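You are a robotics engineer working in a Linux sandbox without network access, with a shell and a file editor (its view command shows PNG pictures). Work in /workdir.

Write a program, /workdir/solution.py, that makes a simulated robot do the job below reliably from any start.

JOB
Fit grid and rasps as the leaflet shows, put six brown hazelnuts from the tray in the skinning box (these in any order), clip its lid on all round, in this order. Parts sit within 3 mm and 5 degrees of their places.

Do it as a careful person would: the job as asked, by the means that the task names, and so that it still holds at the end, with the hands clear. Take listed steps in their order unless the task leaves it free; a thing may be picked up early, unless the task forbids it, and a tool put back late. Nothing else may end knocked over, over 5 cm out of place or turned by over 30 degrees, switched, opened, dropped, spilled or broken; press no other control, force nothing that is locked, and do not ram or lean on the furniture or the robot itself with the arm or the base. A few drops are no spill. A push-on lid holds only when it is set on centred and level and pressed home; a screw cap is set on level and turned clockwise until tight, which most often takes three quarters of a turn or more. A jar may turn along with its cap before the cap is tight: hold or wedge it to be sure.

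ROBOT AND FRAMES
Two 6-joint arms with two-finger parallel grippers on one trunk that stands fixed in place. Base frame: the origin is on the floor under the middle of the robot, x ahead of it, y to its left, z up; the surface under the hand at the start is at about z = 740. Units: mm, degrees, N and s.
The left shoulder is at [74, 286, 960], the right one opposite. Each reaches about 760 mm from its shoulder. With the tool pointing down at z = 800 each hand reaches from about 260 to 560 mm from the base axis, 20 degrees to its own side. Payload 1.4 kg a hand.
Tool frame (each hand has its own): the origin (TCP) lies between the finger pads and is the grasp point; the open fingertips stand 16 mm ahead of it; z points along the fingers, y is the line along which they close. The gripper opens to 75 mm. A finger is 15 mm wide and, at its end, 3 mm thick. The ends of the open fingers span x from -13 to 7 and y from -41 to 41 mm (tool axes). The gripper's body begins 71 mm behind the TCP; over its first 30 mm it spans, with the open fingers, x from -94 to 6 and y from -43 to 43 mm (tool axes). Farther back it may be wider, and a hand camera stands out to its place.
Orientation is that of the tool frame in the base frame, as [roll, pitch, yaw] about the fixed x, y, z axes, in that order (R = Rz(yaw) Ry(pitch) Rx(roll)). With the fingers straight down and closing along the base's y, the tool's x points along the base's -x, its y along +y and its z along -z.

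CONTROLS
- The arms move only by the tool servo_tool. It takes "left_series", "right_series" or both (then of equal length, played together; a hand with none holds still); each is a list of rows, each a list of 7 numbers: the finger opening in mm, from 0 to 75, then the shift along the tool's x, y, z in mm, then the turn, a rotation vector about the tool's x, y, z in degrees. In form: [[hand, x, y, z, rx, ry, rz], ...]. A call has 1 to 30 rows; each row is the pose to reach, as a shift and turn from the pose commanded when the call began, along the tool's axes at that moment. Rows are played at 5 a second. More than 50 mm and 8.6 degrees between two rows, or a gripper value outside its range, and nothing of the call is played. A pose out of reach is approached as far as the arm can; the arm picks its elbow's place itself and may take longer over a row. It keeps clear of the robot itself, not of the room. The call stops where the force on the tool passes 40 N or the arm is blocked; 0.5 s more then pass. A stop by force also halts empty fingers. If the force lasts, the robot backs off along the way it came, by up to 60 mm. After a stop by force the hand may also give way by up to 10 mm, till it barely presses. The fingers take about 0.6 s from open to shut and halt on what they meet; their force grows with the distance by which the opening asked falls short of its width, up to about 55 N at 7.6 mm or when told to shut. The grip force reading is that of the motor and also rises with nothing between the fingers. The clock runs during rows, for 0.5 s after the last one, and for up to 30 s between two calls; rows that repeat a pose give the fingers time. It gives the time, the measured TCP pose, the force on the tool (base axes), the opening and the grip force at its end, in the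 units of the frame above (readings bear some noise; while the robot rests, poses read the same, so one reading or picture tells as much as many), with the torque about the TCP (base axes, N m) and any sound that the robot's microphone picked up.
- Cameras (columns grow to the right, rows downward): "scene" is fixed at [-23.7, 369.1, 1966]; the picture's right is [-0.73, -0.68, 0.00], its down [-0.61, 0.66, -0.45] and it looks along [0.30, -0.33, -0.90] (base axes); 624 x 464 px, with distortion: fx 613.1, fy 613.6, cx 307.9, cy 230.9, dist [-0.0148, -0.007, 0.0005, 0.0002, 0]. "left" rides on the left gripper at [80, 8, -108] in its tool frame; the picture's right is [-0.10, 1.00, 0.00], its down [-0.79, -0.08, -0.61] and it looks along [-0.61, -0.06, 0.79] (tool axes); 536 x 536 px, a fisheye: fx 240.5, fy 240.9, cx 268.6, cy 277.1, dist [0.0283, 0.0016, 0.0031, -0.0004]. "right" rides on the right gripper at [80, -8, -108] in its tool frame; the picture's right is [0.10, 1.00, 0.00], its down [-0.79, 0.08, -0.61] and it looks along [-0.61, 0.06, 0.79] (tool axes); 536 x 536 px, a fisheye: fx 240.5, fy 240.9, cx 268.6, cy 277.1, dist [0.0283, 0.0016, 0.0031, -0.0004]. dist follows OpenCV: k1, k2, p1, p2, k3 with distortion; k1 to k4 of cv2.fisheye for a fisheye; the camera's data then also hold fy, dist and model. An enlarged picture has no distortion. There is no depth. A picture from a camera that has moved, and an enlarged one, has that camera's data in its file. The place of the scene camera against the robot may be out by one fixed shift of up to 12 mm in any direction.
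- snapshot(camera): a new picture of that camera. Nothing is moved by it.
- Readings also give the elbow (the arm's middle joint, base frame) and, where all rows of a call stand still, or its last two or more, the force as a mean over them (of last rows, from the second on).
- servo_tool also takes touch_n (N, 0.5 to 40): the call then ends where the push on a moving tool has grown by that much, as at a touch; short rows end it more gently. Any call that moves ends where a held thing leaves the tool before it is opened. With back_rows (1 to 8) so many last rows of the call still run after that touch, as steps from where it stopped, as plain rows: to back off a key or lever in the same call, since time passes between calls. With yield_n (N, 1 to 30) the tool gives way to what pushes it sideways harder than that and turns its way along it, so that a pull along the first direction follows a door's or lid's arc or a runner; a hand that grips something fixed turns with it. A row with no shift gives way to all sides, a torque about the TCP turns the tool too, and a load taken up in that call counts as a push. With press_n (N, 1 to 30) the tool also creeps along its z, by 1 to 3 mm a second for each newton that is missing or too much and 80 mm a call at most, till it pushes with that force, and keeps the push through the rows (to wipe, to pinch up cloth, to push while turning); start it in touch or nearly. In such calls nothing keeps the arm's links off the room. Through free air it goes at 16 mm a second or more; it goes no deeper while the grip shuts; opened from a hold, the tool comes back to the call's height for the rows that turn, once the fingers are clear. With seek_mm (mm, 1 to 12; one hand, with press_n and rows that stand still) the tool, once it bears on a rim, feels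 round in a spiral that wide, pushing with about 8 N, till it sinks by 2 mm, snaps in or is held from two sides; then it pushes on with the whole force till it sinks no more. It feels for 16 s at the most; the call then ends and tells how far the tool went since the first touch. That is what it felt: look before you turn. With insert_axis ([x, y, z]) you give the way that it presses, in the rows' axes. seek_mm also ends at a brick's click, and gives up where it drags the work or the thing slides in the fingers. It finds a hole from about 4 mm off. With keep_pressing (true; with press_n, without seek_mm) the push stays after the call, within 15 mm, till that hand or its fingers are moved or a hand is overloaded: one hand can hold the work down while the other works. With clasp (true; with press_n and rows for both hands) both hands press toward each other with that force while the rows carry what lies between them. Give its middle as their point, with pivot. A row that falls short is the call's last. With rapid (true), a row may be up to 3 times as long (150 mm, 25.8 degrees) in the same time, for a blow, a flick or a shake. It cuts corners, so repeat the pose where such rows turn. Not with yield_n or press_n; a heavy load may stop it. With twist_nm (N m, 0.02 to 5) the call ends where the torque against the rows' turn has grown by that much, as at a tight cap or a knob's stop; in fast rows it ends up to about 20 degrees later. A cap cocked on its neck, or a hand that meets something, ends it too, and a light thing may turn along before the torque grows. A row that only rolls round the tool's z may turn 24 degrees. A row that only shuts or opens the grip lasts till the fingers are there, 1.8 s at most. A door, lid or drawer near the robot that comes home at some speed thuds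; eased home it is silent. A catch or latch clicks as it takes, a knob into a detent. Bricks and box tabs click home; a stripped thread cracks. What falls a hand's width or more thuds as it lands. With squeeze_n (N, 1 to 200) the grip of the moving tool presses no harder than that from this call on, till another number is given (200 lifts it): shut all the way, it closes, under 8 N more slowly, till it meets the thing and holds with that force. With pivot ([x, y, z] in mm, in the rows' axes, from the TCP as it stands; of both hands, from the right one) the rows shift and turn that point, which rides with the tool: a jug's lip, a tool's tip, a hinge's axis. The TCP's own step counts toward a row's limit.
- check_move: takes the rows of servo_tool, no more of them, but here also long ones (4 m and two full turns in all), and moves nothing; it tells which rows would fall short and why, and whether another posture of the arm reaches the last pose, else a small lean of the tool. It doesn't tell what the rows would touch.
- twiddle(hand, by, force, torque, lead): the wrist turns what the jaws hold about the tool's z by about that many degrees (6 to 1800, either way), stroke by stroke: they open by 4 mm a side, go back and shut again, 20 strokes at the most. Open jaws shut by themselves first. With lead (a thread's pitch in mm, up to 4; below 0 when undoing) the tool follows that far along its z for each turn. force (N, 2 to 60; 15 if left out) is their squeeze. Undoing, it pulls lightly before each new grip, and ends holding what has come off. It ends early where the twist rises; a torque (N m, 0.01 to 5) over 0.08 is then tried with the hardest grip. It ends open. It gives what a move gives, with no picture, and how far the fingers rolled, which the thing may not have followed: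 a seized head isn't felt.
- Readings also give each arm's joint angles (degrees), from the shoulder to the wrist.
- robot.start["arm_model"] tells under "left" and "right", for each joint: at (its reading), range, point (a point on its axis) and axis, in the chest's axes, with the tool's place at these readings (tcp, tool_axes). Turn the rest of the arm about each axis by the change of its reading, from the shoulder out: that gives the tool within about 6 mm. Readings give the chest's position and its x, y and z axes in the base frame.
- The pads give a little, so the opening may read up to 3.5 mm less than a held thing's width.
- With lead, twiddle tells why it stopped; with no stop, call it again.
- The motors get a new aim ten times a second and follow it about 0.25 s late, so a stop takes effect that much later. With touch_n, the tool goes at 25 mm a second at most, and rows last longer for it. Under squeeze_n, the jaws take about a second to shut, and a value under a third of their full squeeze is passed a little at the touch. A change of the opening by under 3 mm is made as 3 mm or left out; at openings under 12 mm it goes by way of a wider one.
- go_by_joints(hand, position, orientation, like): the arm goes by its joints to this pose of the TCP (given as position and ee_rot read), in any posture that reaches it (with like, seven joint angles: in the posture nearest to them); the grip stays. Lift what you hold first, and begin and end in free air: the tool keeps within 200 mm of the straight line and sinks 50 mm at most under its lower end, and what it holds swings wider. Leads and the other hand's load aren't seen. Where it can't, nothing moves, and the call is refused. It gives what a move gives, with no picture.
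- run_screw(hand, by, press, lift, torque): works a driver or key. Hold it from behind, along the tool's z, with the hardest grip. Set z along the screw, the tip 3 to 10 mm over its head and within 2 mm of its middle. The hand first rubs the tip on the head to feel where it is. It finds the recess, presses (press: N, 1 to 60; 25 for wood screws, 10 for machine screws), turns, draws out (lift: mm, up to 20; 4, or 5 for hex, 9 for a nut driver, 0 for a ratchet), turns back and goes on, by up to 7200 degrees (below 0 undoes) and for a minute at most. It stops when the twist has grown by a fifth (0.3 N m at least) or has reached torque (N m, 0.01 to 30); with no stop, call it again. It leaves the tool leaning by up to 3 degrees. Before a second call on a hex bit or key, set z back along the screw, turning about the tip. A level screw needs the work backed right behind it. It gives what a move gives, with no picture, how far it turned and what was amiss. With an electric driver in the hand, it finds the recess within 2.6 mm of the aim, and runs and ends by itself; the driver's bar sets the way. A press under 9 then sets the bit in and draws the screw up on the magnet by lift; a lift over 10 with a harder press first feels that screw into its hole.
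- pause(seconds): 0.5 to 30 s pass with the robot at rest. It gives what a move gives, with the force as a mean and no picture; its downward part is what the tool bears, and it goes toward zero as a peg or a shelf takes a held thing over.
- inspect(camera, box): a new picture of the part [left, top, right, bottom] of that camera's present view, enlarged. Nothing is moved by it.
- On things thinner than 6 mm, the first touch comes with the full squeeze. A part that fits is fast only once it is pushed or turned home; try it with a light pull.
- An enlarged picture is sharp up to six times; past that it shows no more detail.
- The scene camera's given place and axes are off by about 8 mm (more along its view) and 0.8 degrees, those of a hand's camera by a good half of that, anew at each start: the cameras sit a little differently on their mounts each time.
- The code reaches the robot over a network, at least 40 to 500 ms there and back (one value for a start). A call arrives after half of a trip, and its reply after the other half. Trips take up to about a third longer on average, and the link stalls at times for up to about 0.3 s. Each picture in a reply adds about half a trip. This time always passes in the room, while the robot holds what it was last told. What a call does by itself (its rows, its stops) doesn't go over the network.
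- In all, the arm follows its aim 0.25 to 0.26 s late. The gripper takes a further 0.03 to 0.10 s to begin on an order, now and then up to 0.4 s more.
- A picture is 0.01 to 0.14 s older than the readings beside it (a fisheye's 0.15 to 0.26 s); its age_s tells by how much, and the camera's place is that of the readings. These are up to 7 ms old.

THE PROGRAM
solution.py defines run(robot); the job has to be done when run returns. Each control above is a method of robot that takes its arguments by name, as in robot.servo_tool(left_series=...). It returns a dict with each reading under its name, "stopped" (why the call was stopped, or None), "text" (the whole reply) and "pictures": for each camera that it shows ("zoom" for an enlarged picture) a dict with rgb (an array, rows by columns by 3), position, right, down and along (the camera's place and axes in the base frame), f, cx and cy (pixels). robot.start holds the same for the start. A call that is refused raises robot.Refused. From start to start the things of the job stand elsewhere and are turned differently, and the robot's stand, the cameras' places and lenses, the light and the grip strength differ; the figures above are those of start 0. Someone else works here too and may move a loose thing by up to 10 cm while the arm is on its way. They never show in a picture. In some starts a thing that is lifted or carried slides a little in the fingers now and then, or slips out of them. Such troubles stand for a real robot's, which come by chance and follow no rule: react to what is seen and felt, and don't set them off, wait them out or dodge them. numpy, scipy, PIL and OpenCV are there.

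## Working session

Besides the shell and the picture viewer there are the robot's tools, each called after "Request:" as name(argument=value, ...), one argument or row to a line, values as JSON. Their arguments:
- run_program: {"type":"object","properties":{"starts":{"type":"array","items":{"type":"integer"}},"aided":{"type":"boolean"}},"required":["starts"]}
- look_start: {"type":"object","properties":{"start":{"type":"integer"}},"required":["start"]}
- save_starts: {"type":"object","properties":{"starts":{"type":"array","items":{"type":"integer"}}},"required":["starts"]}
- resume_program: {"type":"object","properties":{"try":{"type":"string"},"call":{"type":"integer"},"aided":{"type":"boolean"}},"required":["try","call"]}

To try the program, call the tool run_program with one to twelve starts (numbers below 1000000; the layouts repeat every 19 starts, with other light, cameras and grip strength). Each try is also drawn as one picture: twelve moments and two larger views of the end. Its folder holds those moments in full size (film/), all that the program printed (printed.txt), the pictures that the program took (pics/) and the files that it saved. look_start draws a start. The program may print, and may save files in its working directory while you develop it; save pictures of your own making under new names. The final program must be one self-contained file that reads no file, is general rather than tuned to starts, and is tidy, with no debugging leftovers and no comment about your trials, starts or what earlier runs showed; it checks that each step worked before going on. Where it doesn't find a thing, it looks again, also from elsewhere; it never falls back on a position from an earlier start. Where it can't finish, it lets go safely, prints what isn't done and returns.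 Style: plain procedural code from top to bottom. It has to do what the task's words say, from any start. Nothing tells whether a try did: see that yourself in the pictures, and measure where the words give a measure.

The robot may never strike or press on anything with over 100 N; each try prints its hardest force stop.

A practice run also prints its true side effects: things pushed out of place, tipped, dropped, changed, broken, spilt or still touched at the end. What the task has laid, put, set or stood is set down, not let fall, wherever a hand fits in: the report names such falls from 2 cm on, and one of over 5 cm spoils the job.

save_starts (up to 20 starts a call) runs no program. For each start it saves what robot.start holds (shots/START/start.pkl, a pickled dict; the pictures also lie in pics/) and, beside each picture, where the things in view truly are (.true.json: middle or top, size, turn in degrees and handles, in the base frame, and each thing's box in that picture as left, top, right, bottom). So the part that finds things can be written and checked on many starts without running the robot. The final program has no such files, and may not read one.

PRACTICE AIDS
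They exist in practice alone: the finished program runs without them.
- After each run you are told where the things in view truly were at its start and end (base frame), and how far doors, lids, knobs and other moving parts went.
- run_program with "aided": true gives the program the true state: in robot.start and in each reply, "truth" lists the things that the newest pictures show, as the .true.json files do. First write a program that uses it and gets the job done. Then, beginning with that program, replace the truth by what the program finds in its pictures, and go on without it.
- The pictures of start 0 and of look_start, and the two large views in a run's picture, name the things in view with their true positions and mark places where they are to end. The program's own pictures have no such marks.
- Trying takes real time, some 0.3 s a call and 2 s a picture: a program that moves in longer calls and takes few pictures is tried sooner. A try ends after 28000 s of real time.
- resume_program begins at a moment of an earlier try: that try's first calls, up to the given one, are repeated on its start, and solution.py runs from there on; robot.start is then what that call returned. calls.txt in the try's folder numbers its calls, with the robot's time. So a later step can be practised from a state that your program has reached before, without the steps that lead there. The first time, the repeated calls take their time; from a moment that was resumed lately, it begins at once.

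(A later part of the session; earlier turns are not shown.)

```bash
cd /workdir && cat src/i_steps.py
```

```text
# ------------------------------------------------------------------ ways to hold the parts

EITHER_WAY = spin(Z, np.array([0, 180]))
SEATS = dict(grid=EITHER_WAY @ shift(z=4), rasp=EITHER_WAY @ shift(-70, 0, 4), lid=EITHER_WAY @ shift(z=65))
ASTRIDE = spin(Y, -71) @ shift(27)  # midway between fingertips that span a rasp lying on its fin
NUDGES = ((0, 0), (0, 0), (1, 1), (-1, -1), (1, -1), (-1, 1), (2, 0), (-2, 0), (0, 2), (0, -2))
NUTS = 6


def pinch(yaw, tilt, depth):
    """Tool poses that pinch the origin from above with the fingertips that far beyond it."""
    return spin(Z, yaw) @ spin(Y, -tilt) @ DOWN @ shift(-1, 0, depth - 16)


def grips(poses, cost, width, opening, slack, sink=0):
    """A family of grips: the width held, the opening to come with, how much wider to open when letting go,
    and how far to sink so that the fingertips rest on the table."""
    return dict(poses=poses, cost=cost, width=width, opening=opening, slack=slack, sink=sink)


def post_grips():
    yaw, tilt = combinations(range(0, 360, 15), (0, 10, 20, 30, 40, 48))
    return [grips(shift(z=39) @ pinch(yaw, tilt, 10), (tilt / 40) ** 2, 13, 34, 12)]


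def handle_grips():
    yaw, tilt = combinations((0, 180), range(-30, 46, 5))
    return [grips(shift(z=25) @ pinch(yaw, tilt, 8), (tilt / 20) ** 2, 14, 38, 20),
            grips(shift(z=24) @ pinch(yaw + 90, tilt, 7), 2 + (tilt / 30) ** 2, 60, 75, 14)]


def wall_grips():
    end, along, yaw, tilt = combinations((0, 180), (-33, 33), (-90, 90), range(0, 51, 10))
    return [grips(spin(Z, end) @ shift(84, along, 65) @ pinch(yaw, tilt, 5), (tilt / 40) ** 2, 2, 18, 16)]


def rasp_grips():
    along, yaw, tilt = combinations((-32, -25, -16, 16, 25, 32), (-90, 90), range(-30, 46, 10))
    plate = grips(shift(0, along, 50) @ pinch(yaw, tilt, 6), (tilt / 35) ** 2 + abs(along) / 30, 4, 26, 5)
    out, yaw, tilt = combinations((0, 1), (0, 180), range(-130, 131, 5))
    fin = grips(shift(14 + 5 * out, 0, 45 + 7 * out) @ pinch(yaw, tilt, 6 + 4 * out), 0.5 + abs(tilt) / 50 + 3 * out,
                4, 26, 14)
    along, yaw, tilt = combinations((-36, -20, 20, 36), (-90, 90), range(-40, 41, 10))
    edges = grips(ASTRIDE @ shift(0, along, 9) @ pinch(yaw, tilt, 0), 6 + (tilt / 35) ** 2, 55, 67, 18, 10)
    for family in plate, fin:
        free = distance_to(apply(family["poses"], hand_points(12)), thing_blocks("rasp", np.eye(4)))
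        family.update(poses=family["poses"][free > 2], cost=family["cost"][free > 2])
    return [plate, fin, edges]


def nut_grips():
    yaw, tilt = combinations(range(0, 360, 15), (0, 10, 20, 30, 40))
    return [grips(pinch(yaw, tilt, 4), (tilt / 40) ** 2, 16, 28, 5),
            grips(pinch(yaw, tilt, 3), 4 + (tilt / 40) ** 2, 16, 23, 5)]


GRIPS = dict(grid=post_grips(), lid=handle_grips(), box=wall_grips(), rasp=rasp_grips(), nut=nut_grips())


def reach_cost(hand, poses):
    """Cost of tool poses for nearness to joint limits, with the way in along the fingers and the way up."""
    room = np.min([joint_room(joints_for(hand, T)) for T in (poses, poses @ shift(z=-50), shift(z=90) @ poses)], 0)
    return np.where(room > 1, 20 / (abs(room) + 4), np.inf)


def grip_cost(hand, family, T, blocks, cost=0.0, opening=None):
    """Cost of each grip on a thing at pose T."""
    poses = T @ family["poses"]
    return awkwardness(hand, poses, opening or family["opening"], blocks, cost + reach_cost(hand, poses) / 4)


def free_seats(name):
    rivals = [other for other in held_by("box") if other != name and kind_of(other) == kind_of(name)]
    return np.array([seat for seat in SEATS[kind_of(name)] if not any(is_seated(other, seat) for other in rivals)])


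def seat_costs(hand, name, family):
    return np.array([grip_cost(hand, family, pose_of("box") @ seat, obstacles(name), 0.0, family["width"])
                     for seat in free_seats(name)])


def suits_box(name, family):
    """Cost of each grip, infinite where the hand has no room in the box while it seats the part."""
    hands = apply(pose_of("box") @ free_seats(name)[0] @ family["poses"], hand_points(family["width"]))
    free = distance_to(hands, [part for other in in_box() if other != name for part in thing_blocks(other)])
    return np.where(free > 1.5, family["cost"] + 4 / np.maximum(free, 1.5), np.inf)


def detour_cost(family):
    """Cost of each grip on a rasp that has to be gripped anew. It should leave the other hand room at the upper
    edge or, after setbacks, come from above so that the rasp can be stood on the table."""
    if state["setbacks"] >= 2:
        return 30 + 10 * family["poses"][:, 2, 2]
    hands = apply(family["poses"], hand_points(family["width"]))
    takers = [hand_blocks(shift(0, 28 * side, 50) @ pinch(90 * side, 0, 6), 26) for side in (1, -1)]
    return 30 - np.minimum(np.max([distance_to(hands, blocks) for blocks in takers], 0), 20) / 2


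def best_grip(name, later):
    """The hand, family and grip that suit a thing best where it lies, counting the cost of what comes later."""
    choices = []
    for hand, family in itertools.product(SIDE, GRIPS[kind_of(name)]):
        cost = grip_cost(hand, family, pose_of(name), obstacles(name), family["cost"] + later(hand, family))
        choices.append((cost.min(), hand, family, family["poses"][cost.argmin()]))
    cost, *choice = min(choices, key=lambda choice: choice[0])
    return choice if np.isfinite(cost) else None


# ------------------------------------------------------------------ taking, carrying and setting down

def close_on(name, hand, family, grip):
    """Closes in on a thing, looking twice on the way, and shuts the fingers on it."""
    arms[hand]["opening"] = family["opening"]
    travel(hand, pose_of(name) @ grip @ shift(z=-50))
    require(find_again(hand, name), f"the {name} isn't where it was")
    slide(hand, pose_of(name) @ grip @ shift(z=-24))
    require(find_again(hand, name), f"the {name} isn't where it was")
    settle(hand, pose_of(name) @ grip)
    if family["sink"]:
        slide(hand, shift(z=-family["sink"]) @ pose_of(name) @ grip)
    set_fingers(hand, 0, squeeze_n=3 if name == "nut" else 200)
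    arms[hand].update(width=arms[hand]["gap"], slack=family["slack"])
    if family["sink"] and 1 < arms[hand]["gap"] < 6:  # the fingers have stood the rasp up between them
        believe(name, pose_of(name) @ ASTRIDE, FREE)
    else:
        require(abs(arms[hand]["gap"] + 0.7 - family["width"]) < 2.6 + family["width"] / 20, f"the {name} was missed")


def take(name, later):
    """Grips a thing with the hand that suits best, and gives that hand."""
    choice = best_grip(name, later)
    require(choice, f"no hand can get at the {name}")
    park(OTHER[choice[0]])
    close_on(name, *choice)
    return choice[0]


def lift(name, hand):
    things[name]["rest"] = pose_of(name)
    height = 80 if name in in_box() else 45 if name in RASPS else 20
    believe(name, pose_of(name), np.full(6, 0.3), hand)
    loosen(name, (1, 1, 1, 2, 2, 2), tool_pose(hand))
    slide(hand, shift(z=height) @ tool_pose(hand))
    watch(hand, name)


def watch(hand, name, *others):
    """Measures how a thing sits in the fingers, and other things in the same picture."""
    require(arms[hand]["gap"] > arms[hand]["width"] / 2, f"the {name} has slipped out")
    picture = picture_of(hand, name, *others)
    for spread in (0.3, 3.0, 7.0, 12.0):
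        loosen(name, spread * np.array([1, 0.3, 1, 0.5, 2, 0.5]), tool_pose(hand) @ shift(z=8))
        if measure(picture, name):
            return all([track(picture, other) for other in others])
    raise RuntimeError(f"the {name} isn't seen in the fingers")


def carrying(hand, name, T):
    """The tool pose that brings a held thing to pose T."""
    return T @ inv(pose_of(name)) @ tool_pose(hand)


def present_grip(hand, name):
    return grips(carrying(hand, name, np.eye(4))[None], 0.0, arms[hand]["gap"], arms[hand]["gap"], 0)


def let_go(hand, onto=None, way=None):
    slide(hand, tool_pose(hand))
    set_fingers(hand, min(75.0, arms[hand]["gap"] + arms[hand]["slack"]))
    for name in held_by(hand):
        believe(name, pose_of(name), np.ones(6), onto)
    slide(hand, tool_pose(hand) @ shift(z=-50) if way is None else way @ tool_pose(hand))


def hand_over(hand, name):
    """Passes a held part to the other hand, in a grip that suits its seat. Tells whether there was a way to."""
    taker, choices = OTHER[hand], []
    places = shift(*np.random.default_rng(0).uniform((300, -120, TABLE + 140), (460, 120, TABLE + 280), (6000, 3)).T)
    places[:, :3, :3] = Rotation.random(len(places), 0).as_matrix()
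    offers = awkwardness(hand, carrying(hand, name, places), 75, obstacles(name), most=600)
    places, offers = places[np.isfinite(offers)], offers[np.isfinite(offers)]
    for family in [family for family in GRIPS[kind_of(name)] if not family["sink"]]:
        poses = pose_of(name) @ family["poses"]
        apart = distance_to(apply(poses, hand_points(family["opening"])), arm_blocks(hand)[2:])
        later = family["cost"] + seat_costs(taker, name, family).min(0)
        later += np.where(apart > 6, 80 / np.maximum(apart, 6), np.inf) + 3 * poses[:, :3, 2] @ tool_pose(hand)[:3, 2]
        for grip, cost in zip(family["poses"][np.isfinite(later)], later[np.isfinite(later)]):
            costs = cost + offers + reach_cost(taker, places @ grip) + reach_cost(hand, carrying(hand, name, places))
            choices += [(costs[k], places[k], family, grip) for k in np.argsort(costs)[:5] if np.isfinite(costs[k])]
    for _, place, family, grip in sorted(choices, key=lambda choice: choice[0]):
        blocks = obstacles(name) + arm_blocks(hand, joints_for(hand, carrying(hand, name, place)))[:2]
        if clearance(taker, joints_for(taker, place @ grip @ shift(z=np.array([0, -50]))), 75, blocks).min() > 35:
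            park(taker)
            travel(hand, carrying(hand, name, place))
            watch(hand, name)
            close_on(name, taker, family, grip)
            let_go(hand, taker)
            park(hand)
            watch(taker, name)
            return True
    return False


def on_table(points):
    return (points[..., :2] @ state["table"][:, :2].T + state["table"][:, 2]).max((-1, -2)) < 0


def free_places(name, attitude):
    """Poses on free parts of the table in which a thing rests in the given attitude."""
    x, y, yaw = combinations(range(240, 700, 30), range(-450, 451, 30), range(0, 360, 20))
    corners = np.vstack([block(*sides) for sides in BULK[kind_of(name)]])
    resting = apply(attitude, corners)
    places = shift(x, y, TABLE) @ spin(Z, yaw) @ shift(*-resting.mean(0)[:2], -resting[:, 2].min()) @ attitude
    places = places[on_table(apply(places, 0.8 * corners))]
    points, blocks = thing_points(name)[::3], beside(name)
    return places[in_batches(lambda part: distance_to(apply(part, points), blocks), places, 1000) > 8]


def place_for(hand, name):
    """Where to set a held part on the table, if possible so that a hand can take it from there to its seat."""
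    held, blocks = present_grip(hand, name), obstacles(name)
    attitudes = [rest for rest in [things[name]["rest"]] if tilt_of(rest) > 45] + [spin(Y, -1.5 * (name in RASPS))]
    for attitude in attitudes[::1 if state["setbacks"] < 2 else -1]:
        places = free_places(name, attitude)
        poses = shift(z=10) @ places @ held["poses"]
        costs = awkwardness(hand, poses, held["width"] + 12, blocks, reach_cost(hand, poses) / 4, 2500)
        if np.isfinite(costs).any():
            break
    places, costs = places[np.isfinite(costs)], costs[np.isfinite(costs)]
    require(len(places), f"there is no place to put the {name} down")
    again = np.full(len(places), 50.0)
    for taker, family in itertools.product(SIDE, GRIPS[kind_of(name)]):
        later = suits_box(name, family) + np.minimum(seat_costs(taker, name, family).min(0), 20)
        later = np.minimum(later, detour_cost(family))
        poses = (places[:, None] @ family["poses"][later < 25]).reshape(-1, 4, 4)
        if len(poses):
            cost = (costs[:, None] + later[later < 25]).ravel() + reach_cost(taker, poses)
            cost = awkwardness(taker, poses, family["opening"], blocks, cost, 1500)
            again = np.minimum(again, cost.reshape(len(places), -1).min(1))
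    return places[np.argmin(again + costs)]


def put_down(hand, name):
    place = things[name]["rest"] if name == "nut" else place_for(hand, name)
    park(OTHER[hand])
    travel(hand, carrying(hand, name, shift(z=30) @ place))
    for height in range(15, -12, -6):
        if slide(hand, carrying(hand, name, shift(z=height) @ place), 3)[2] > 3:
            break
    arms[hand]["slack"] = 20
    let_go(hand)


# ------------------------------------------------------------------ sliding the box within reach

def box_places():
    """Poses to which the box can slide in a straight move, without touching a thing or leaving the table."""
    start = pose_of("box")
    x, y, yaw = combinations(range(-200, 201, 20), range(-120, 121, 20), range(-180, 181, 15))
    foot = block_skin((-88, 88), (-58, 58), (8, 9), 20)
    places = shift(x, y) @ start @ spin(Z, yaw)
    keep = on_table(apply(places, block((-80, 80), (-50, 50), (0,)))) | ((x == 0) & (y == 0))
    blocks = beside(*in_box())
    least = distance_to(apply(start, foot), blocks)
    for part in np.linspace(1, 0.125, 8):
        way = shift(part * x[keep], part * y[keep]) @ start @ spin(Z, part * yaw[keep])
        keep[keep] = distance_to(apply(way, foot), blocks) > min(14, least - 1)
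    return places[keep], np.c_[x, y, yaw][keep]


def slide_box(rate):
    """Slides the box, held by its topmost part, to the place that rates best."""
    def later(hand, family):
        seat = inv(pose_of("box")) @ pose_of(handle)
        halfway = shift(*moves[k, :2] / 2) @ pose_of("box") @ spin(Z, moves[k, 2] / 2)
        blocks = obstacles(*in_box()) + (thing_blocks("box", places[k]) if handle == "grid" else [])
        return grip_cost(hand, family, places[k] @ seat, blocks, reach_cost(hand, halfway @ seat @ family["poses"]) / 8)

    handle = next((name for name in ("lid", "grid") if is_fitted(name)), "box")
    places, moves = box_places()
    for k in np.argsort(rate(places) + norm(moves / (150, 150, 90), axis=1) + 4 * moves.any(1))[:200]:
        if not moves[k].any():
            return
        if best_grip(handle, later):
            hand = take(handle, later)
            state.setdefault("home", pose_of("box"))
            x, y, yaw = np.linspace(0, moves[k], 2 + int(norm(moves[k] / (8, 8, 4))))[1:].T
            follow(hand, shift(x, y, -1) @ carrying(hand, "box", pose_of("box") @ spin(Z, yaw)))
            believe("box", upright(places[k]), (5, 5, 0.1, 0.1, 0.1, 3))
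            let_go(hand)
            require(find_again(hand, handle, "box"), "the box isn't where it was slid")
            return


def bring_box_for(name):
    """Slides the box to where a hand can bring a part straight to its seat, or else to where both hands get there."""
    def seating(places, hand, family, cost):
        best = np.full(len(places), 30.0)
        for k, seat in itertools.product(np.argsort(cost), free_seats(name)):
            hope = cost[k] < best
            if hope.any():
                poses = places[hope] @ seat @ family["poses"][k]
                best[hope] = np.minimum(best[hope], cost[k] + reach_cost(hand, poses))
        return best

    def rate(places):
        best = np.min([seating(places, hand, family,
                               grip_cost(hand, family, pose_of(name), obstacles(name), suits_box(name, family)))
                       for hand in SIDE for family in families], 0)
        passed = sum(seating(places, hand, families[0], suits_box(name, families[0])) for hand in SIDE)
        best = np.where(best < 30, best, 14 + passed / 2)
        far = sum(np.maximum(norm((places - FOOT[hand])[:, :2, 3], axis=1) - 470, 0) ** 2 for hand in SIDE)
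        best += 30 * (distance_to(apply(places, block_skin((-85, 85), (-55, 55), (30, 70), 25)), way_in) < 10)
        return best + (name != "grid") * (far / 50 ** 2 + (wrap(yaw_of(places) - 90, 180) / 50) ** 2)

    families = GRIPS[kind_of(name)]
    choice = best_grip(name, lambda hand, family: 0.0)
    way_in = hand_blocks(pose_of(name) @ choice[2], 30) if choice else [(pose_of(name), [(-130, 130)] * 3)]
    slide_box(rate)


# ------------------------------------------------------------------ the grid and the rasps

def fetch(name):
    """Takes a part so that it can be seated, laying it down anew where need be. Gives the hand and the seat."""
    def later(hand, family):
        return np.minimum(seat_costs(hand, name, family).min(0), detour_cost(family))

    for _ in range(4):
        if carrier_of(name) not in SIDE:
            bring_box_for(name)
            lift(name, take(name, later))
        hand = carrier_of(name)
        costs = seat_costs(hand, name, present_grip(hand, name))
        if np.isfinite(costs).any():
            return hand, free_seats(name)[costs.argmin()]
        if not hand_over(hand, name):
            put_down(hand, name)
    raise RuntimeError(f"no grip brings the {name} to its seat")


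def lower_into_box(hand, name, seat, heights):
    """Lowers a held part onto its seat, lining it up anew at each height; where it catches, it tries beside."""
    def goal(height):
        return carrying(hand, name, pose_of("box") @ shift(*nudges[0], height) @ seat)

    nudges = list(NUDGES)
    park(OTHER[hand])
    travel(hand, goal(heights[0]))
    k = 0
    while k + 1 < len(heights):
        require(watch(hand, name, "box") or k or name == "lid", "the box isn't where it was")
        if norm((tool_pose(hand) - goal(0))[:2, 3]) > 2:
            slide(hand, goal(heights[k]))
        if slide(hand, goal(heights[k + 1]), 3)[2] < 4 or k + 2 == len(heights):
            k += 1
        else:
            nudges.pop(0)
            require(nudges, f"the {name} doesn't go in")
            k = max(k - 1, 0)
            slide(hand, goal(heights[k]))


def work_down(hand, name, force):
    """Presses a held part down lightly while rocking it, so that it can't stay wedged above its seat."""
    pivot = shift(*tool_pose(hand)[:3, 3]) @ spin(Z, yaw_of(pose_of(name)))
    leans = 2.5 * np.array([(0, 0), (1, 0), (1, 0), (-1, 0), (-1, 0), (0, 1), (0, 1), (0, -1), (0, -1), (0, 0)])
    poses = pivot @ spin(X, leans[:, 0]) @ spin(Y, leans[:, 1]) @ inv(pivot) @ tool_pose(hand)
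    play(hand, joint_path([arms[hand]["aim"]] + [pushing(hand, T, -force * UP) for T in poses]))


def is_seated(name, seats=None):
    seats = SEATS[kind_of(name)] if seats is None else seats
    steps = step_of(inv(pose_of("box") @ seats @ shift(z=25)) @ pose_of(name) @ shift(z=25))
    return np.any((norm(steps[..., :3], axis=-1) < 3.3) & (norm(steps[..., 3:], axis=-1) < 4.5))


def is_fitted(name):
    return name in in_box() and is_seated(name)


def fit_part(name):
    hand, seat = fetch(name)
    lower_into_box(hand, name, seat, (85, 74, 63, 53, 41, 21, 0) if name == "grid" else (89, 79, 70, 60, 48, 24, 0))
    work_down(hand, name, 6)
    let_go(hand, "box")
    check_box()
    require(is_fitted(name), f"the {name} isn't seated")


# ------------------------------------------------------------------ the nuts

def nut_spot(hand, inside):
    """The best tool pose, in the box's frame, to set a nut on the grid beside those inside, and its cost."""
    x, y, yaw, tilt = combinations(range(-40, 41, 10), range(-28, 29, 7), range(0, 360, 30), (10, 20, 30, 40))
    spots = shift(x, y, 25) @ pinch(yaw, tilt, 4)
    poses = pose_of("box") @ spots
    blocks = obstacles("nut") + [part for place in inside for part in thing_blocks("nut", shift(*place))]
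    room = distance_to(poses[:, None, :3, 3] + 12 * UP, blocks)
    cost = awkwardness(hand, poses, 22, blocks, np.where(room > 13, reach_cost(hand, poses) / 4, np.inf), 1000)
    return spots[cost.argmin()], cost.min()


def nuts_inside(*pictures):
    return find_nuts(pictures, spots_on("box", 60, 44, 22), "brown")


def take_nut(brown, burnt):
    """Takes the first brown nut that the fingers can get round; if there is none, they may push others aside."""
    def later(hand, family):
        return nut_spot(hand, [])[1] + 2 * (hand == "left")

    for crowd, k in itertools.product((brown + burnt, []), range(len(brown))):
        believe("nut", shift(*brown[k]), FREE)
        state["nuts"] = crowd[:k] + crowd[k + 1:]
        if best_grip("nut", later):
            break
    hand = take("nut", later)
    things["nut"]["rest"] = pose_of("nut")
    believe("nut", pose_of("nut"), FREE, hand)
    slide(hand, shift(z=10) @ tool_pose(hand), 4)
    set_fingers(hand, 0, squeeze_n=15)
    slide(hand, shift(z=22) @ tool_pose(hand))
    return hand


def set_nut_in(hand):
    travel(hand, shift(z=70) @ pose_of("box") @ nut_spot(hand, [])[0])
    picture = picture_of(hand, "box")
    require(track(picture, "box"), "the box isn't where it was")
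    spot, cost = nut_spot(hand, nuts_inside(picture))
    require(np.isfinite(cost), "there is no room for the hand in the box")
    slide(hand, shift(z=65) @ pose_of("box") @ spot)
    require(arms[hand]["gap"] > 8, "the nut has slipped out")
    slide(hand, pose_of("box") @ spot, 8)
    state["delivered"] += 1
    del things["nut"]
    let_go(hand, way=shift(z=70))


def nuts_waiting():
    """The brown nuts in the tray, and the burnt ones."""
    picture = picture_of(view(pose_of("tray")), "tray")
    require(track(picture, "tray"), "the tray isn't where it was")
    return [find_nuts([situate(picture)], spots_on("tray", 75, 60, 9), colour) for colour in ("brown", "dark")]


def stray_nuts():
    """A brown nut that has rolled onto the table, as a list of none or one."""
    pictures = survey_pictures()
    glow = evidence(pictures, "reddish")[:, :, 2]
    glow = cv2.GaussianBlur(glow, (0, 0), 0.8) - cv2.GaussianBlur(glow, (0, 0), 4)
    places, blocks = SPACE[:, :, 2], thing_blocks("box") + thing_blocks("rack" if "rack" in things else "box")
    glow[distance_to(places[:, :, None], blocks) < 4] = 0
    for _ in range(4):
        place = places.reshape(-1, 3)[glow.argmax()]
        glow[norm(places - place, axis=2) < 25] = 0
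        if norm(place[:2] - pose_of("box")[:2, 3]) < 450:
            believe("nut", shift(*place), FREE)
            found = find_again(view(pose_of("nut")), "nut")
            place = pose_of("nut")[:3, 3]
            del things["nut"]
            if found:
                return [place]
    return []


def count_nuts():
    """The number of brown nuts seen in the box, from more sides where some seem to be missing."""
    counts = [len(nuts_inside(check_box()))]
    for roll in (-60, 0, 60):
        if max(counts) < NUTS:
            picture = picture_of(view(pose_of("box"), SIDE, roll), "box")
            counts.append(track(picture, "box") and len(nuts_inside(situate(picture))))
    return max(counts)


def fill_box():
    """Puts the next nut in, or finds by a count that all are in."""
    if carrier_of("nut"):
        set_nut_in(carrier_of("nut"))
    brown, burnt = nuts_waiting()
    if not brown or state["delivered"] >= NUTS:
        count = count_nuts()
        brown = [] if count >= NUTS else brown or stray_nuts()
        state["filled"] = not brown and max(count, state["delivered"]) >= NUTS
        require(brown or state["filled"], "a brown nut isn't found")
        state["delivered"] = min(state["delivered"], NUTS - len(brown[:1]))
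    if brown:
        set_nut_in(take_nut(brown, burnt))


# ------------------------------------------------------------------ the lid and its clips

def look_past_lid(hand, seat):
    """Holds the lid beside the box, so that it doesn't hide it, and measures the box."""
    above = carrying(hand, "lid", pose_of("box") @ shift(z=35) @ seat)
    aside, height = combinations((-150, -130, 130, 150), (0, 40))
    poses = shift(*np.outer(unit(above[:2, 1]), aside), height) @ above
    free = clearance(hand, joints_for(hand, poses), arms[hand]["gap"], obstacles("lid"), ["lid"])
    cost = awkwardness(hand, poses, arms[hand]["gap"], [], np.where(free > 12, (poses[:, 0, 3] + height) / 100, np.inf))
    if np.isfinite(cost.min()):
        travel(hand, poses[cost.argmin()])
        require(watch(hand, "lid", "box"), "the box isn't where it was")


def press_home(hand):
    """Presses the held lid down ever harder till it snaps on. Tells whether it did."""
    T = tool_pose(hand)
    for force in (12, 18, 24, 30):
        if "snap" in state["sounds"] or not press_down(hand, T, force):
            break
    press_down(hand, T, 0)
    return "snap" in state["sounds"]


def fit_lid():
    hand, seat = fetch("lid")
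    state["sounds"] = ""
    for nudge in NUDGES:
        look_past_lid(hand, seat)
        lower_into_box(hand, "lid", shift(*nudge) @ seat, (30, 20, 11, 0))
        state["snapped"] = press_home(hand)
        if state["snapped"]:
            break
        slide(hand, shift(z=25) @ tool_pose(hand))
    require(state["snapped"], "the lid doesn't snap on")
    believe("box", upright(pose_of("lid") @ inv(seat)), FLAT)
    believe("lid", pose_of("box") @ seat, 0.3 * FREE, "box")
    things["lid"]["clips"] = [0, 0, 0, 0]
    let_go(hand)
    require(find_again(hand, "lid"), "the lid isn't seen on the box")


def folding(angle, side, tilt):
    """Tool pose on a hinge, and opening, with one fingertip on the lid and the other on the clip at that angle."""
    rest = np.array([-38.0, 0.0, 4.0])
    span = np.stack([16 * cos(angle) + 1.2 * sin(angle), 0 * angle, 1.2 * cos(angle) - 16 * sin(angle)], -1) - rest
    opening = norm(span, axis=-1)
    return (shift(*rest) @ spin(Y, -angle_of(span[..., 0], span[..., 2])) @ shift(opening / 2)
            @ pinch(90 * side, tilt, 0) @ shift(-4 * np.sign(tilt))), opening


FOLDS = combinations((1, -1), (-15, 0, 15, 30, 40))


def fold_room(hand, hinges):
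    """How far from its joints' limits an arm stays in each of the ways to fold clips on these hinges."""
    return np.min([joint_room(joints_for(hand, shift(z=up) @ hinges[..., None, :, :] @ folding(angle, *FOLDS)[0]))
                   for angle, up in ((-10, 40), (90, 40), (90, -25))], 0)


def fold_clip(k, hand, side, tilt):
    park(OTHER[hand])
    angles = np.array([-10, -10, -10, 5, 20, 35, 50, 60, 70, 80, 88, 95, 95, 95])
    forces = np.r_[4, 8, np.linspace(11, 15, len(angles) - 2)]
    poses, openings = folding(angles, side, tilt)
    arms[hand]["opening"] = openings[0]
    travel(hand, shift(z=35) @ pose_of("lid") @ HINGES[k][0] @ poses[0])
    require(find_again(hand, "lid"), "the lid isn't where it was")
    poses = pose_of("lid") @ HINGES[k][0] @ poses
    slide(hand, poses[0], 8)
    path = [pushing(hand, T, -force * UP) for T, force in zip(poses, forces)]
    play(hand, path, openings, squeeze_n=200)
    arms[hand]["opening"] += 10
    slide(hand, shift(z=40) @ poses[-1])
    set_clip(k, 90)
    picture = picture_of(view(pose_of("lid") @ HINGES[k][0], [hand]), "lid")
    track(picture, "lid")
    set_clip(k, clip_angle(situate(picture), k))


def set_clip(k, angle):
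    things["lid"]["clips"][k] = angle
    things["lid"]["model"] = lid_model(things["lid"]["clips"])


def sticks_out(picture, k):
    """Whether a picture shows a clip standing off from the box."""
    hinge, half = HINGES[k]
    body = faces_of(apply(inv(picture["pose"]) @ pose_of("lid"), block((-96, 96), (-66, 66), (-65, 11))))
    for angle in (0, 25, 50, 68):
        points = apply(pose_of("lid") @ hinge @ spin(Y, angle), filled((15, 23), (14 - half, half - 14), (1, 1), 4))
        pixels, shown = in_view(picture, points)
        shown &= ~blocked(np.zeros(3), apply(inv(picture["pose"]), points), [body], 9.0)
        if shown.sum() > 5 and sample(colour_map(picture, "teal"), pixels[shown]).mean() > 0.6:
            return True
    return False


def clip_angle(picture, k):
    def merit(angle):
        set_clip(k, angle)
        T = inv(picture["pose"]) @ pose_of("lid")
        return refine(picture, model_of("lid"), T, np.eye(6), screens_for(picture, "lid"), (2, 1.2)).get("merit", 0)

    return max(range(0, 71, 7), key=merit) if sticks_out(picture, k) else 90


def clip_lid():
    def rate(places):
        lids = places @ inv(pose_of("box")) @ pose_of("lid")
        rooms = [np.max([(fold_room(hand, lids @ HINGES[k][0]) - FOLDS[1] / 3).max(1) for hand in SIDE], 0) for k in flat]
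        unmoved = norm(step_of(inv(pose_of("box")) @ places), axis=1) < 1
        return sum(np.where(room > 0, 100 / (abs(room) + 4), 40) for room in rooms) + 200 * unmoved

    for _ in range(12):
        flat = [k for k in range(4) if things["lid"]["clips"][k] < 85]
        if not flat:
            return
        choices = []
        for k, hand in itertools.product(flat, SIDE):
            hinge = pose_of("lid") @ HINGES[k][0]
            cost = np.where(fold_room(hand, hinge) > 1, (FOLDS[1] / 30) ** 2, np.inf)
            cost = awkwardness(hand, hinge @ folding(90, *FOLDS)[0], 50, obstacles(*in_box()), cost)
            choices.append((cost.min(), k, hand, FOLDS[0][cost.argmin()], FOLDS[1][cost.argmin()]))
        if np.isfinite(min(choices)[0]):
            fold_clip(*min(choices)[1:])
        else:
            slide_box(rate)
    raise RuntimeError("a clip doesn't close")
```

```bash
cd /workdir && cat src/a_geom.py src/b_models.py src/d_arm.py
```

```text
import itertools

import cv2
import numpy as np
from scipy.spatial import ConvexHull
from scipy.spatial.transform import Rotation

TABLE = 740.0
SIDE = {"left": 1.0, "right": -1.0}
OTHER = {"left": "right", "right": "left"}
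DOWN = np.diag([-1.0, 1.0, -1.0, 1.0])
UP = np.array([0.0, 0.0, 1.0])
X, Y, Z = 0, 1, 2
inv = np.linalg.inv
norm = np.linalg.norm

state = {}   # the robot, and the estimate of all errors with its covariance
arms = {}    # for each hand: its readings, its command and its camera
things = {}  # for each thing: its pose and what carries it


# ------------------------------------------------------------------ poses (mm and degrees)

def shift(x=0.0, y=0.0, z=0.0):
    place = np.stack(np.broadcast_arrays(x, y, z), -1)
    T = np.tile(np.eye(4), place.shape[:-1] + (1, 1))
    T[..., :3, 3] = place
    return T


def spin(axis, angle):
    T = np.tile(np.eye(4), np.shape(angle) + (1, 1))
    i, j = (axis + 1) % 3, (axis + 2) % 3
    T[..., i, i] = T[..., j, j] = cos(angle)
    T[..., j, i], T[..., i, j] = sin(angle), -sin(angle)
    return T


def step_pose(step):
    """Pose of six numbers: a shift and a rotation vector."""
    step = np.array(step, float)
    T = shift(*step.T[:3])
    T[..., :3, :3] = Rotation.from_rotvec(step[..., 3:], degrees=True).as_matrix()
    return T


def step_of(T):
    return np.concatenate([T[..., :3, 3], Rotation.from_matrix(T[..., :3, :3]).as_rotvec(degrees=True)], -1)


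def apply(T, points):
    return np.asarray(points, float) @ np.swapaxes(T[..., :3, :3], -1, -2) + (
        T[:3, 3] if T.ndim == 2 else T[..., None, :3, 3])


def sin(angle):
    return np.sin(np.radians(angle))


def cos(angle):
    return np.cos(np.radians(angle))


def angle_of(x, y):
    return np.degrees(np.arctan2(y, x))


def yaw_of(T):
    return angle_of(T[..., 1, 1], -T[..., 0, 1])


def tilt_of(T):
    return np.degrees(np.arccos(np.clip(T[..., 2, 2], -1, 1)))


def upright(T):
    return shift(*T[:2, 3], TABLE) @ spin(Z, yaw_of(T))


def wrap(angle, period=360.0):
    return (angle + period / 2) % period - period / 2


def unit(v):
    return v / (norm(v, axis=-1, keepdims=True) + 1e-12)


def in_batches(function, items, size):
    return np.concatenate([function(part) for part in np.array_split(items, 1 + len(items) // size)])


def combinations(*values):
    """All combinations of the values, one flat array for each argument."""
    return [a.ravel() for a in np.meshgrid(*values, indexing="ij")]

# ------------------------------------------------------------------ shapes of the parts (mm)

def block(xs, ys, zs):
    return np.array(list(itertools.product(xs, ys, zs)), float)


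def ring(a, b, radius, z, n=4):
    """Corners of a rectangle with half sides a and b and rounded corners, at height z."""
    return np.array([(sx * (a - radius + radius * np.cos(t)), sy * (b - radius + radius * np.sin(t)), z)
                     for sx in (1, -1) for sy in (1, -1) for t in np.linspace(0, np.pi / 2, n + 1)])


def faces_of(corners):
    return np.unique(ConvexHull(corners).equations.round(6), axis=0)


def make_model(colour, solids, lines=(), piece=10.0):
    """A shape made of convex solids, its edges cut into short pieces. Lines are edges seen through it."""
    rows = []
    edges = [(np.array(a, float), np.array(b, float), UP * 0, UP * 0) for a, b in lines]
    for corners in solids:
        hull = ConvexHull(corners)
        for i, k in itertools.product(range(len(hull.simplices)), range(3)):
            j = hull.neighbors[i, k]
            if j > i and hull.equations[i, :3] @ hull.equations[j, :3] < 0.9999:
                a, b = corners[np.delete(hull.simplices[i], k)]
                edges.append((a, b, hull.equations[i, :3], hull.equations[j, :3]))
    for a, b, first, second in edges:
        n = max(1, round(norm(b - a) / piece))
        if norm(b - a) > 3:
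            rows += [(a + (b - a) * (k + 0.5) / n, (b - a) / (2 * n), first, second) for k in range(n)]
    middle, half, first, second = np.array(rows).transpose(1, 0, 2)
    return dict(colour=colour, middle=middle, half=half, first=first, second=second, clear=bool(lines),
                solids=solids, faces=[faces_of(s) for s in solids], corners=np.vstack(solids))


def grid_model():
    bars = [block((-63, 63), (y - 1.5, y + 1.5), (10.5, 11.1)) for y in range(-49, 50, 7)]
    ties = [block((x - 2, x + 2), (-50.5, 50.5), (10.5, 11.1)) for x in (-61, -30.5, 0, 30.5, 61)]
    post = np.vstack([ring(6.6, 6.6, 6.6, 11.1, 3), ring(6.6, 6.6, 6.6, 46.8, 3), ring(5.6, 5.6, 5.6, 47.8, 3)])
    model = make_model("teal", bars + ties + [post], piece=14.0)
    return dict(model, rough=make_model("teal", [block((-63, 63), (-50.5, 50.5), (8, 11)), post]))


def rasp_model():
    plate = np.vstack([block((-2, 2), (-51, 51), (2.5, 56)), block((-2, 2), (-48.5, 48.5), (0,))])
    return make_model("warm", [plate, block((2, 22), (-2, 2), (30, 56))], piece=7.0)


def flap_corners(half_width):
    """A clip's outer face in its hinge's frame: x points away from the hinge, y along it."""
    return np.vstack([block((-2.5, 17.1), (-half_width, half_width), (0.6, 1)),
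                      block((26.2,), (12 - half_width, half_width - 12), (0.6, 1))])


HINGES = [(spin(Z, 90 * k) @ shift((92.5, 62.5)[k % 2], 0, 6), (28, 45)[k % 2]) for k in range(4)]


def lid_model(angles=(0, 0, 0, 0)):
    flaps = [apply(hinge @ spin(Y, angle), flap_corners(half)) for (hinge, half), angle in zip(HINGES, angles)]
    handle = np.vstack([ring(30, 7, 3, 10.2, 2), ring(30, 7, 3, 31, 2), ring(29.1, 6.1, 2.1, 33.1, 2),
                        ring(27, 4, 0.3, 34, 2)])
    return make_model("teal", flaps + [handle])


def mirrored(lines):
    return [(np.multiply(a, m), np.multiply(b, m)) for a, b in lines
            for m in ((1, 1, 1), (-1, 1, 1), (1, -1, 1), (-1, -1, 1))]


def box_model():
    lines = []
    for inset, z in ((2.0, 69.2), (1.7, 4.5)):
        lines += [((0, 55 - inset, z), (76, 55 - inset, z)), ((85 - inset, 0, z), (85 - inset, 46, z))]
    body = np.vstack([ring(85, 55, 7, 1.8, 3), ring(85, 55, 7, 69.8, 3)])
    lugs = [block((85 * s, 90.7 * s), (-20.8, 20.8), (60.7, 64.5)) for s in (1, -1)]
    lugs += [block((-33.8, 33.8), (55 * s, 60.7 * s), (60.7, 64.5)) for s in (1, -1)]
    return make_model("milky", [body] + lugs, mirrored(lines))


FINGER = [[(5.5, 0, 16), (5.5, 2.9, 16), (-3.3, 2.9, 16), (-3.3, -0.2, 16)],
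          [(6.5, 0, 12.2), (6.5, 3.5, 12.2), (-7, 3.5, 12.2), (-7, -0.15, 12.2)],
          [(6.5, 0.7, -10.7), (6.5, 7.6, -10.7), (-29.5, 7.6, -10.7), (-29.5, 0.7, -10.7)],
          [(6.5, 3, -60), (6.5, 27.8, -60), (-97, 27.8, -60), (-97, 3.5, -60)]]


def finger_sections(gap):
    """Four cross-sections of each finger, from the tip to the root, in the tool's frame."""
    return [(np.array(FINGER) + (0, gap / 2, 0)) * (1, side, 1) for side in (1, -1)]


def finger_solids(gap):
    return [np.vstack(part) for finger in finger_sections(gap) for part in (finger[:3], finger[2:])]


MODELS = dict(grid=grid_model(), rasp=rasp_model(), lid=lid_model(), box=box_model(),
              tray=make_model("pale", [np.vstack([ring(90, 75, 24, 15, 3), ring(78, 63, 14, 0, 3)])]),
              nut=dict(corners=block((-25, 25), (-25, 25), (0,))))



# ------------------------------------------------------------------ the arms and their errors

LOWEST = np.array([-120.0, -80.0, 24.0, -85.0, -85.0, -115.0])
HIGHEST = np.array([120.0, 110.0, 165.0, 85.0, 85.0, 115.0])
FOOT = {hand: shift(60, 300 * side, 960) for hand, side in SIDE.items()}
STIFFNESS = np.array([80.0, 80.0, 80.0, 10.0, 10.0, 10.0])  # N m per radian
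FRICTION = np.array([0.1, 0.29, 0.19, 0.18, 0.2, 0.13])  # degrees by which a joint trails its command
MOST_BEND = 8.5  # degrees between a joint and its command, beyond which the arm counts as blocked
WRIST_TO_TOOL = DOWN @ shift(44, 0, 166.3)

# Expected value and spread of each kind of error in an arm's readings.
ARM_ERRORS = dict(zero=([0] * 6, [1.2, 1.5, 1.5, 3, 3, 3]),
                  sag=([0, 0.03, 0.02, 0.5, 0.8, 0], [0.01, 0.08, 0.1, 0.3, 0.5, 0.01]),
                  play=([0] * 6, [0.1, 0.08, 0.1, 0.2, 0.2, 0.25]),
                  foot=([0, 0, 0, 0, -0.6, 0], [7, 7, 7, 0.5, 0.5, 0.01]),
                  camera=([0] * 6, [4, 4, 4, 0.4, 0.4, 0.4]))
RASPS = ("first rasp", "second rasp")
PARTS = {"grid", "lid", *RASPS}
UNKNOWNS = [*itertools.product(SIDE, ARM_ERRORS), "box", "grid", "lid", *RASPS, "rack", "tray", "nut"]
SLOT = {key: slice(6 * k, 6 * k + 6) for k, key in enumerate(UNKNOWNS)}


def links(q):
    """Frames of the elbow, the forearm's end, the wrist and the tool on the arm's foot."""
    q = np.moveaxis(np.asarray(q, float), -1, 0)
    elbow = spin(Z, q[0]) @ shift(20) @ spin(Y, q[1]) @ shift(z=264) @ spin(Y, q[2] - 90)
    forearm = elbow @ shift(245, 0, 60) @ spin(Y, q[3] - 90)
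    wrist = forearm @ shift(z=-74) @ spin(X, q[4]) @ spin(Z, q[5])
    return elbow, forearm, wrist, wrist @ WRIST_TO_TOOL


def solve_joints(T):
    """Joint angles for tool poses on the arm's foot; out of reach, the elbow's angle lies beyond its range."""
    wrist = T @ inv(WRIST_TO_TOOL)
    swing = angle_of(wrist[..., 0, 3], wrist[..., 1, 3])
    W = shift(-20) @ spin(Z, -swing) @ wrist
    pitch = angle_of(W[..., 2, 2], W[..., 0, 2])
    roll = angle_of(np.hypot(W[..., 2, 2], W[..., 0, 2]), -W[..., 1, 2])
    out, up = W[..., 0, 3] + 74 * sin(pitch), W[..., 2, 3] + 74 * cos(pitch)
    forearm = np.hypot(245, 60)
    bend = np.degrees(np.arccos(np.clip((out ** 2 + up ** 2 - 264 ** 2 - forearm ** 2) / (528 * forearm), -1, 1)))
    shoulder = angle_of(up, out) - angle_of(264 + forearm * cos(bend), forearm * sin(bend))
    elbow = bend + angle_of(245, 60)
    return np.stack([swing, shoulder, elbow, pitch + 180 - shoulder - elbow, roll,
                     angle_of(W[..., 1, 1], W[..., 1, 0])], -1)


def joint_errors(hand, q, errors):
    """How far the joints truly stand from their readings: zero error, play, and sag under the arm's weight."""
    upper, fore = q[..., 1], q[..., 1] + q[..., 2] - 90
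    pitch = fore + q[..., 3] - 90
    wrist = 0.23 * cos(pitch) - (1.01 + 0.48 * cos(q[..., 4])) * sin(pitch)
    elbow = wrist + 4.65 * cos(fore) + 1.35 * sin(fore)
    load = np.stack([0 * upper, elbow + 7.7 * sin(upper), elbow, wrist, -0.48 * sin(q[..., 4]) * cos(pitch),
                     0 * upper], -1)
    return sum(errors[..., SLOT[hand, kind]] * factor for kind, factor in (("zero", 1), ("play", 1), ("sag", load)))


def foot_pose(hand, errors=None):
    return FOOT[hand] @ step_pose((state["errors"] if errors is None else errors)[..., SLOT[hand, "foot"]])


def true_links(hand, q=None, errors=None):
    q = arms[hand]["q"] if q is None else np.asarray(q, float)
    errors = state["errors"] if errors is None else errors
    return [foot_pose(hand, errors) @ link for link in links(q + joint_errors(hand, q, errors))]


def tool_pose(hand, q=None, errors=None):
    return true_links(hand, q, errors)[-1]


def camera_mount(hand, errors=None):
    return arms[hand]["mount"] @ step_pose((state["errors"] if errors is None else errors)[..., SLOT[hand, "camera"]])


def camera_pose(hand, q=None, errors=None):
    return tool_pose(hand, q, errors) @ camera_mount(hand, errors)


def joints_for(hand, T):
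    """The readings at which the tool truly stands at these poses."""
    q = solve_joints(inv(foot_pose(hand)) @ T)
    return q - joint_errors(hand, q - joint_errors(hand, q, state["errors"]), state["errors"])


def pushing(hand, T, force):
    """The command with which the soft arm stands at pose T while its fingertips push with the force."""
    q = joints_for(hand, T)
    tips = apply(tool_pose(hand, q + 0.01 * np.eye(7, 6, -1)), [(0, 0, 14)])[:, 0]
    bend = np.degrees(np.degrees(tips[1:] - tips[0]) @ force / 10 / STIFFNESS)
    return q + bend / max(1, abs(bend).max() / MOST_BEND)


def joint_room(q):
    return np.minimum(q - LOWEST, HIGHEST - q).min(-1)


# ------------------------------------------------------------------ one Kalman filter for arms and things

def reset(key, spread, value=0.0):
    slot = SLOT[key]
    state["errors"][slot] = value
    state["cover"][slot, :] = state["cover"][:, slot] = 0
    state["cover"][slot, slot] = np.diag(np.square(spread))


def pose_of(name, errors=None):
    """Pose of a hand or a thing in the room."""
    errors = state["errors"] if errors is None else errors
    if name in SIDE:
        return tool_pose(name, errors=errors)
    T = things[name]["T"] @ step_pose(errors[..., SLOT[name]])
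    return pose_of(things[name]["carrier"], errors) @ T if things[name]["carrier"] else T


def believe(name, T, spread, carrier=None):
    """Takes a thing to be at a pose, give or take the spread, and to move with its carrier from now on."""
    things.setdefault(name, {}).update(T=inv(pose_of(carrier)) @ T if carrier else T, carrier=carrier)
    reset(name, spread)


def loosen(name, spread, about=None):
    """Allows that a thing has moved by the spread, given along its own axes or those of another pose."""
    frame = np.eye(4) if about is None else inv(pose_of(name)) @ about
    steps = step_of(frame @ step_pose(np.diag(spread)) @ inv(frame))
    state["cover"][SLOT[name], SLOT[name]] += steps.T @ steps


def forget_play(hand, kept):
    slot = SLOT[hand, "play"]
    state["errors"][slot] *= kept
    state["cover"][slot, :] *= kept
    state["cover"][:, slot] *= kept
    state["cover"][slot, slot] += (1 - kept ** 2) * np.diag(np.square(ARM_ERRORS["play"][1]))


def linearise(predict, errors, T=None):
    """The step from T to the predicted pose, and how it changes with each error."""
    poses = predict(errors + 0.01 * np.eye(len(errors) + 1, len(errors), -1))
    steps = step_of(inv(poses[0] if T is None else T) @ poses)
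    return steps[0], (steps[1:] - steps[0]).T * 100


def uncertainty(predict):
    H = linearise(predict, state["errors"])[1]
    return H @ state["cover"] @ H.T


def absorb(predict, fit, limit=40.0):
    """Corrects the estimate by a fitted pose, unless the two disagree by more than chance allows."""
    afar = (norm(fit["T"][:3, 3]) / 300) ** 3 * np.diag([1, 1, 1, 0.2, 0.2, 0.2])
    noise = 2 * fit["cover"] + np.diag([0.2, 0.2, 0.35, 0.15, 0.15, 0.08]) ** 2 + afar ** 2
    errors = state["errors"]
    for _ in range(3):
        miss, H = linearise(predict, errors, fit["T"])
        news = fit["bias"] - miss + H @ (errors - state["errors"])
        weight = inv(H @ state["cover"] @ H.T + noise)
        gain = state["cover"] @ H.T @ weight
        errors = state["errors"] + gain @ news
    fit["surprise"] = news @ weight @ news
    if fit["surprise"] < limit:
        cover = state["cover"] - gain @ H @ state["cover"]
        state.update(errors=errors, cover=(cover + cover.T) / 2)
    return fit["surprise"] < limit
```

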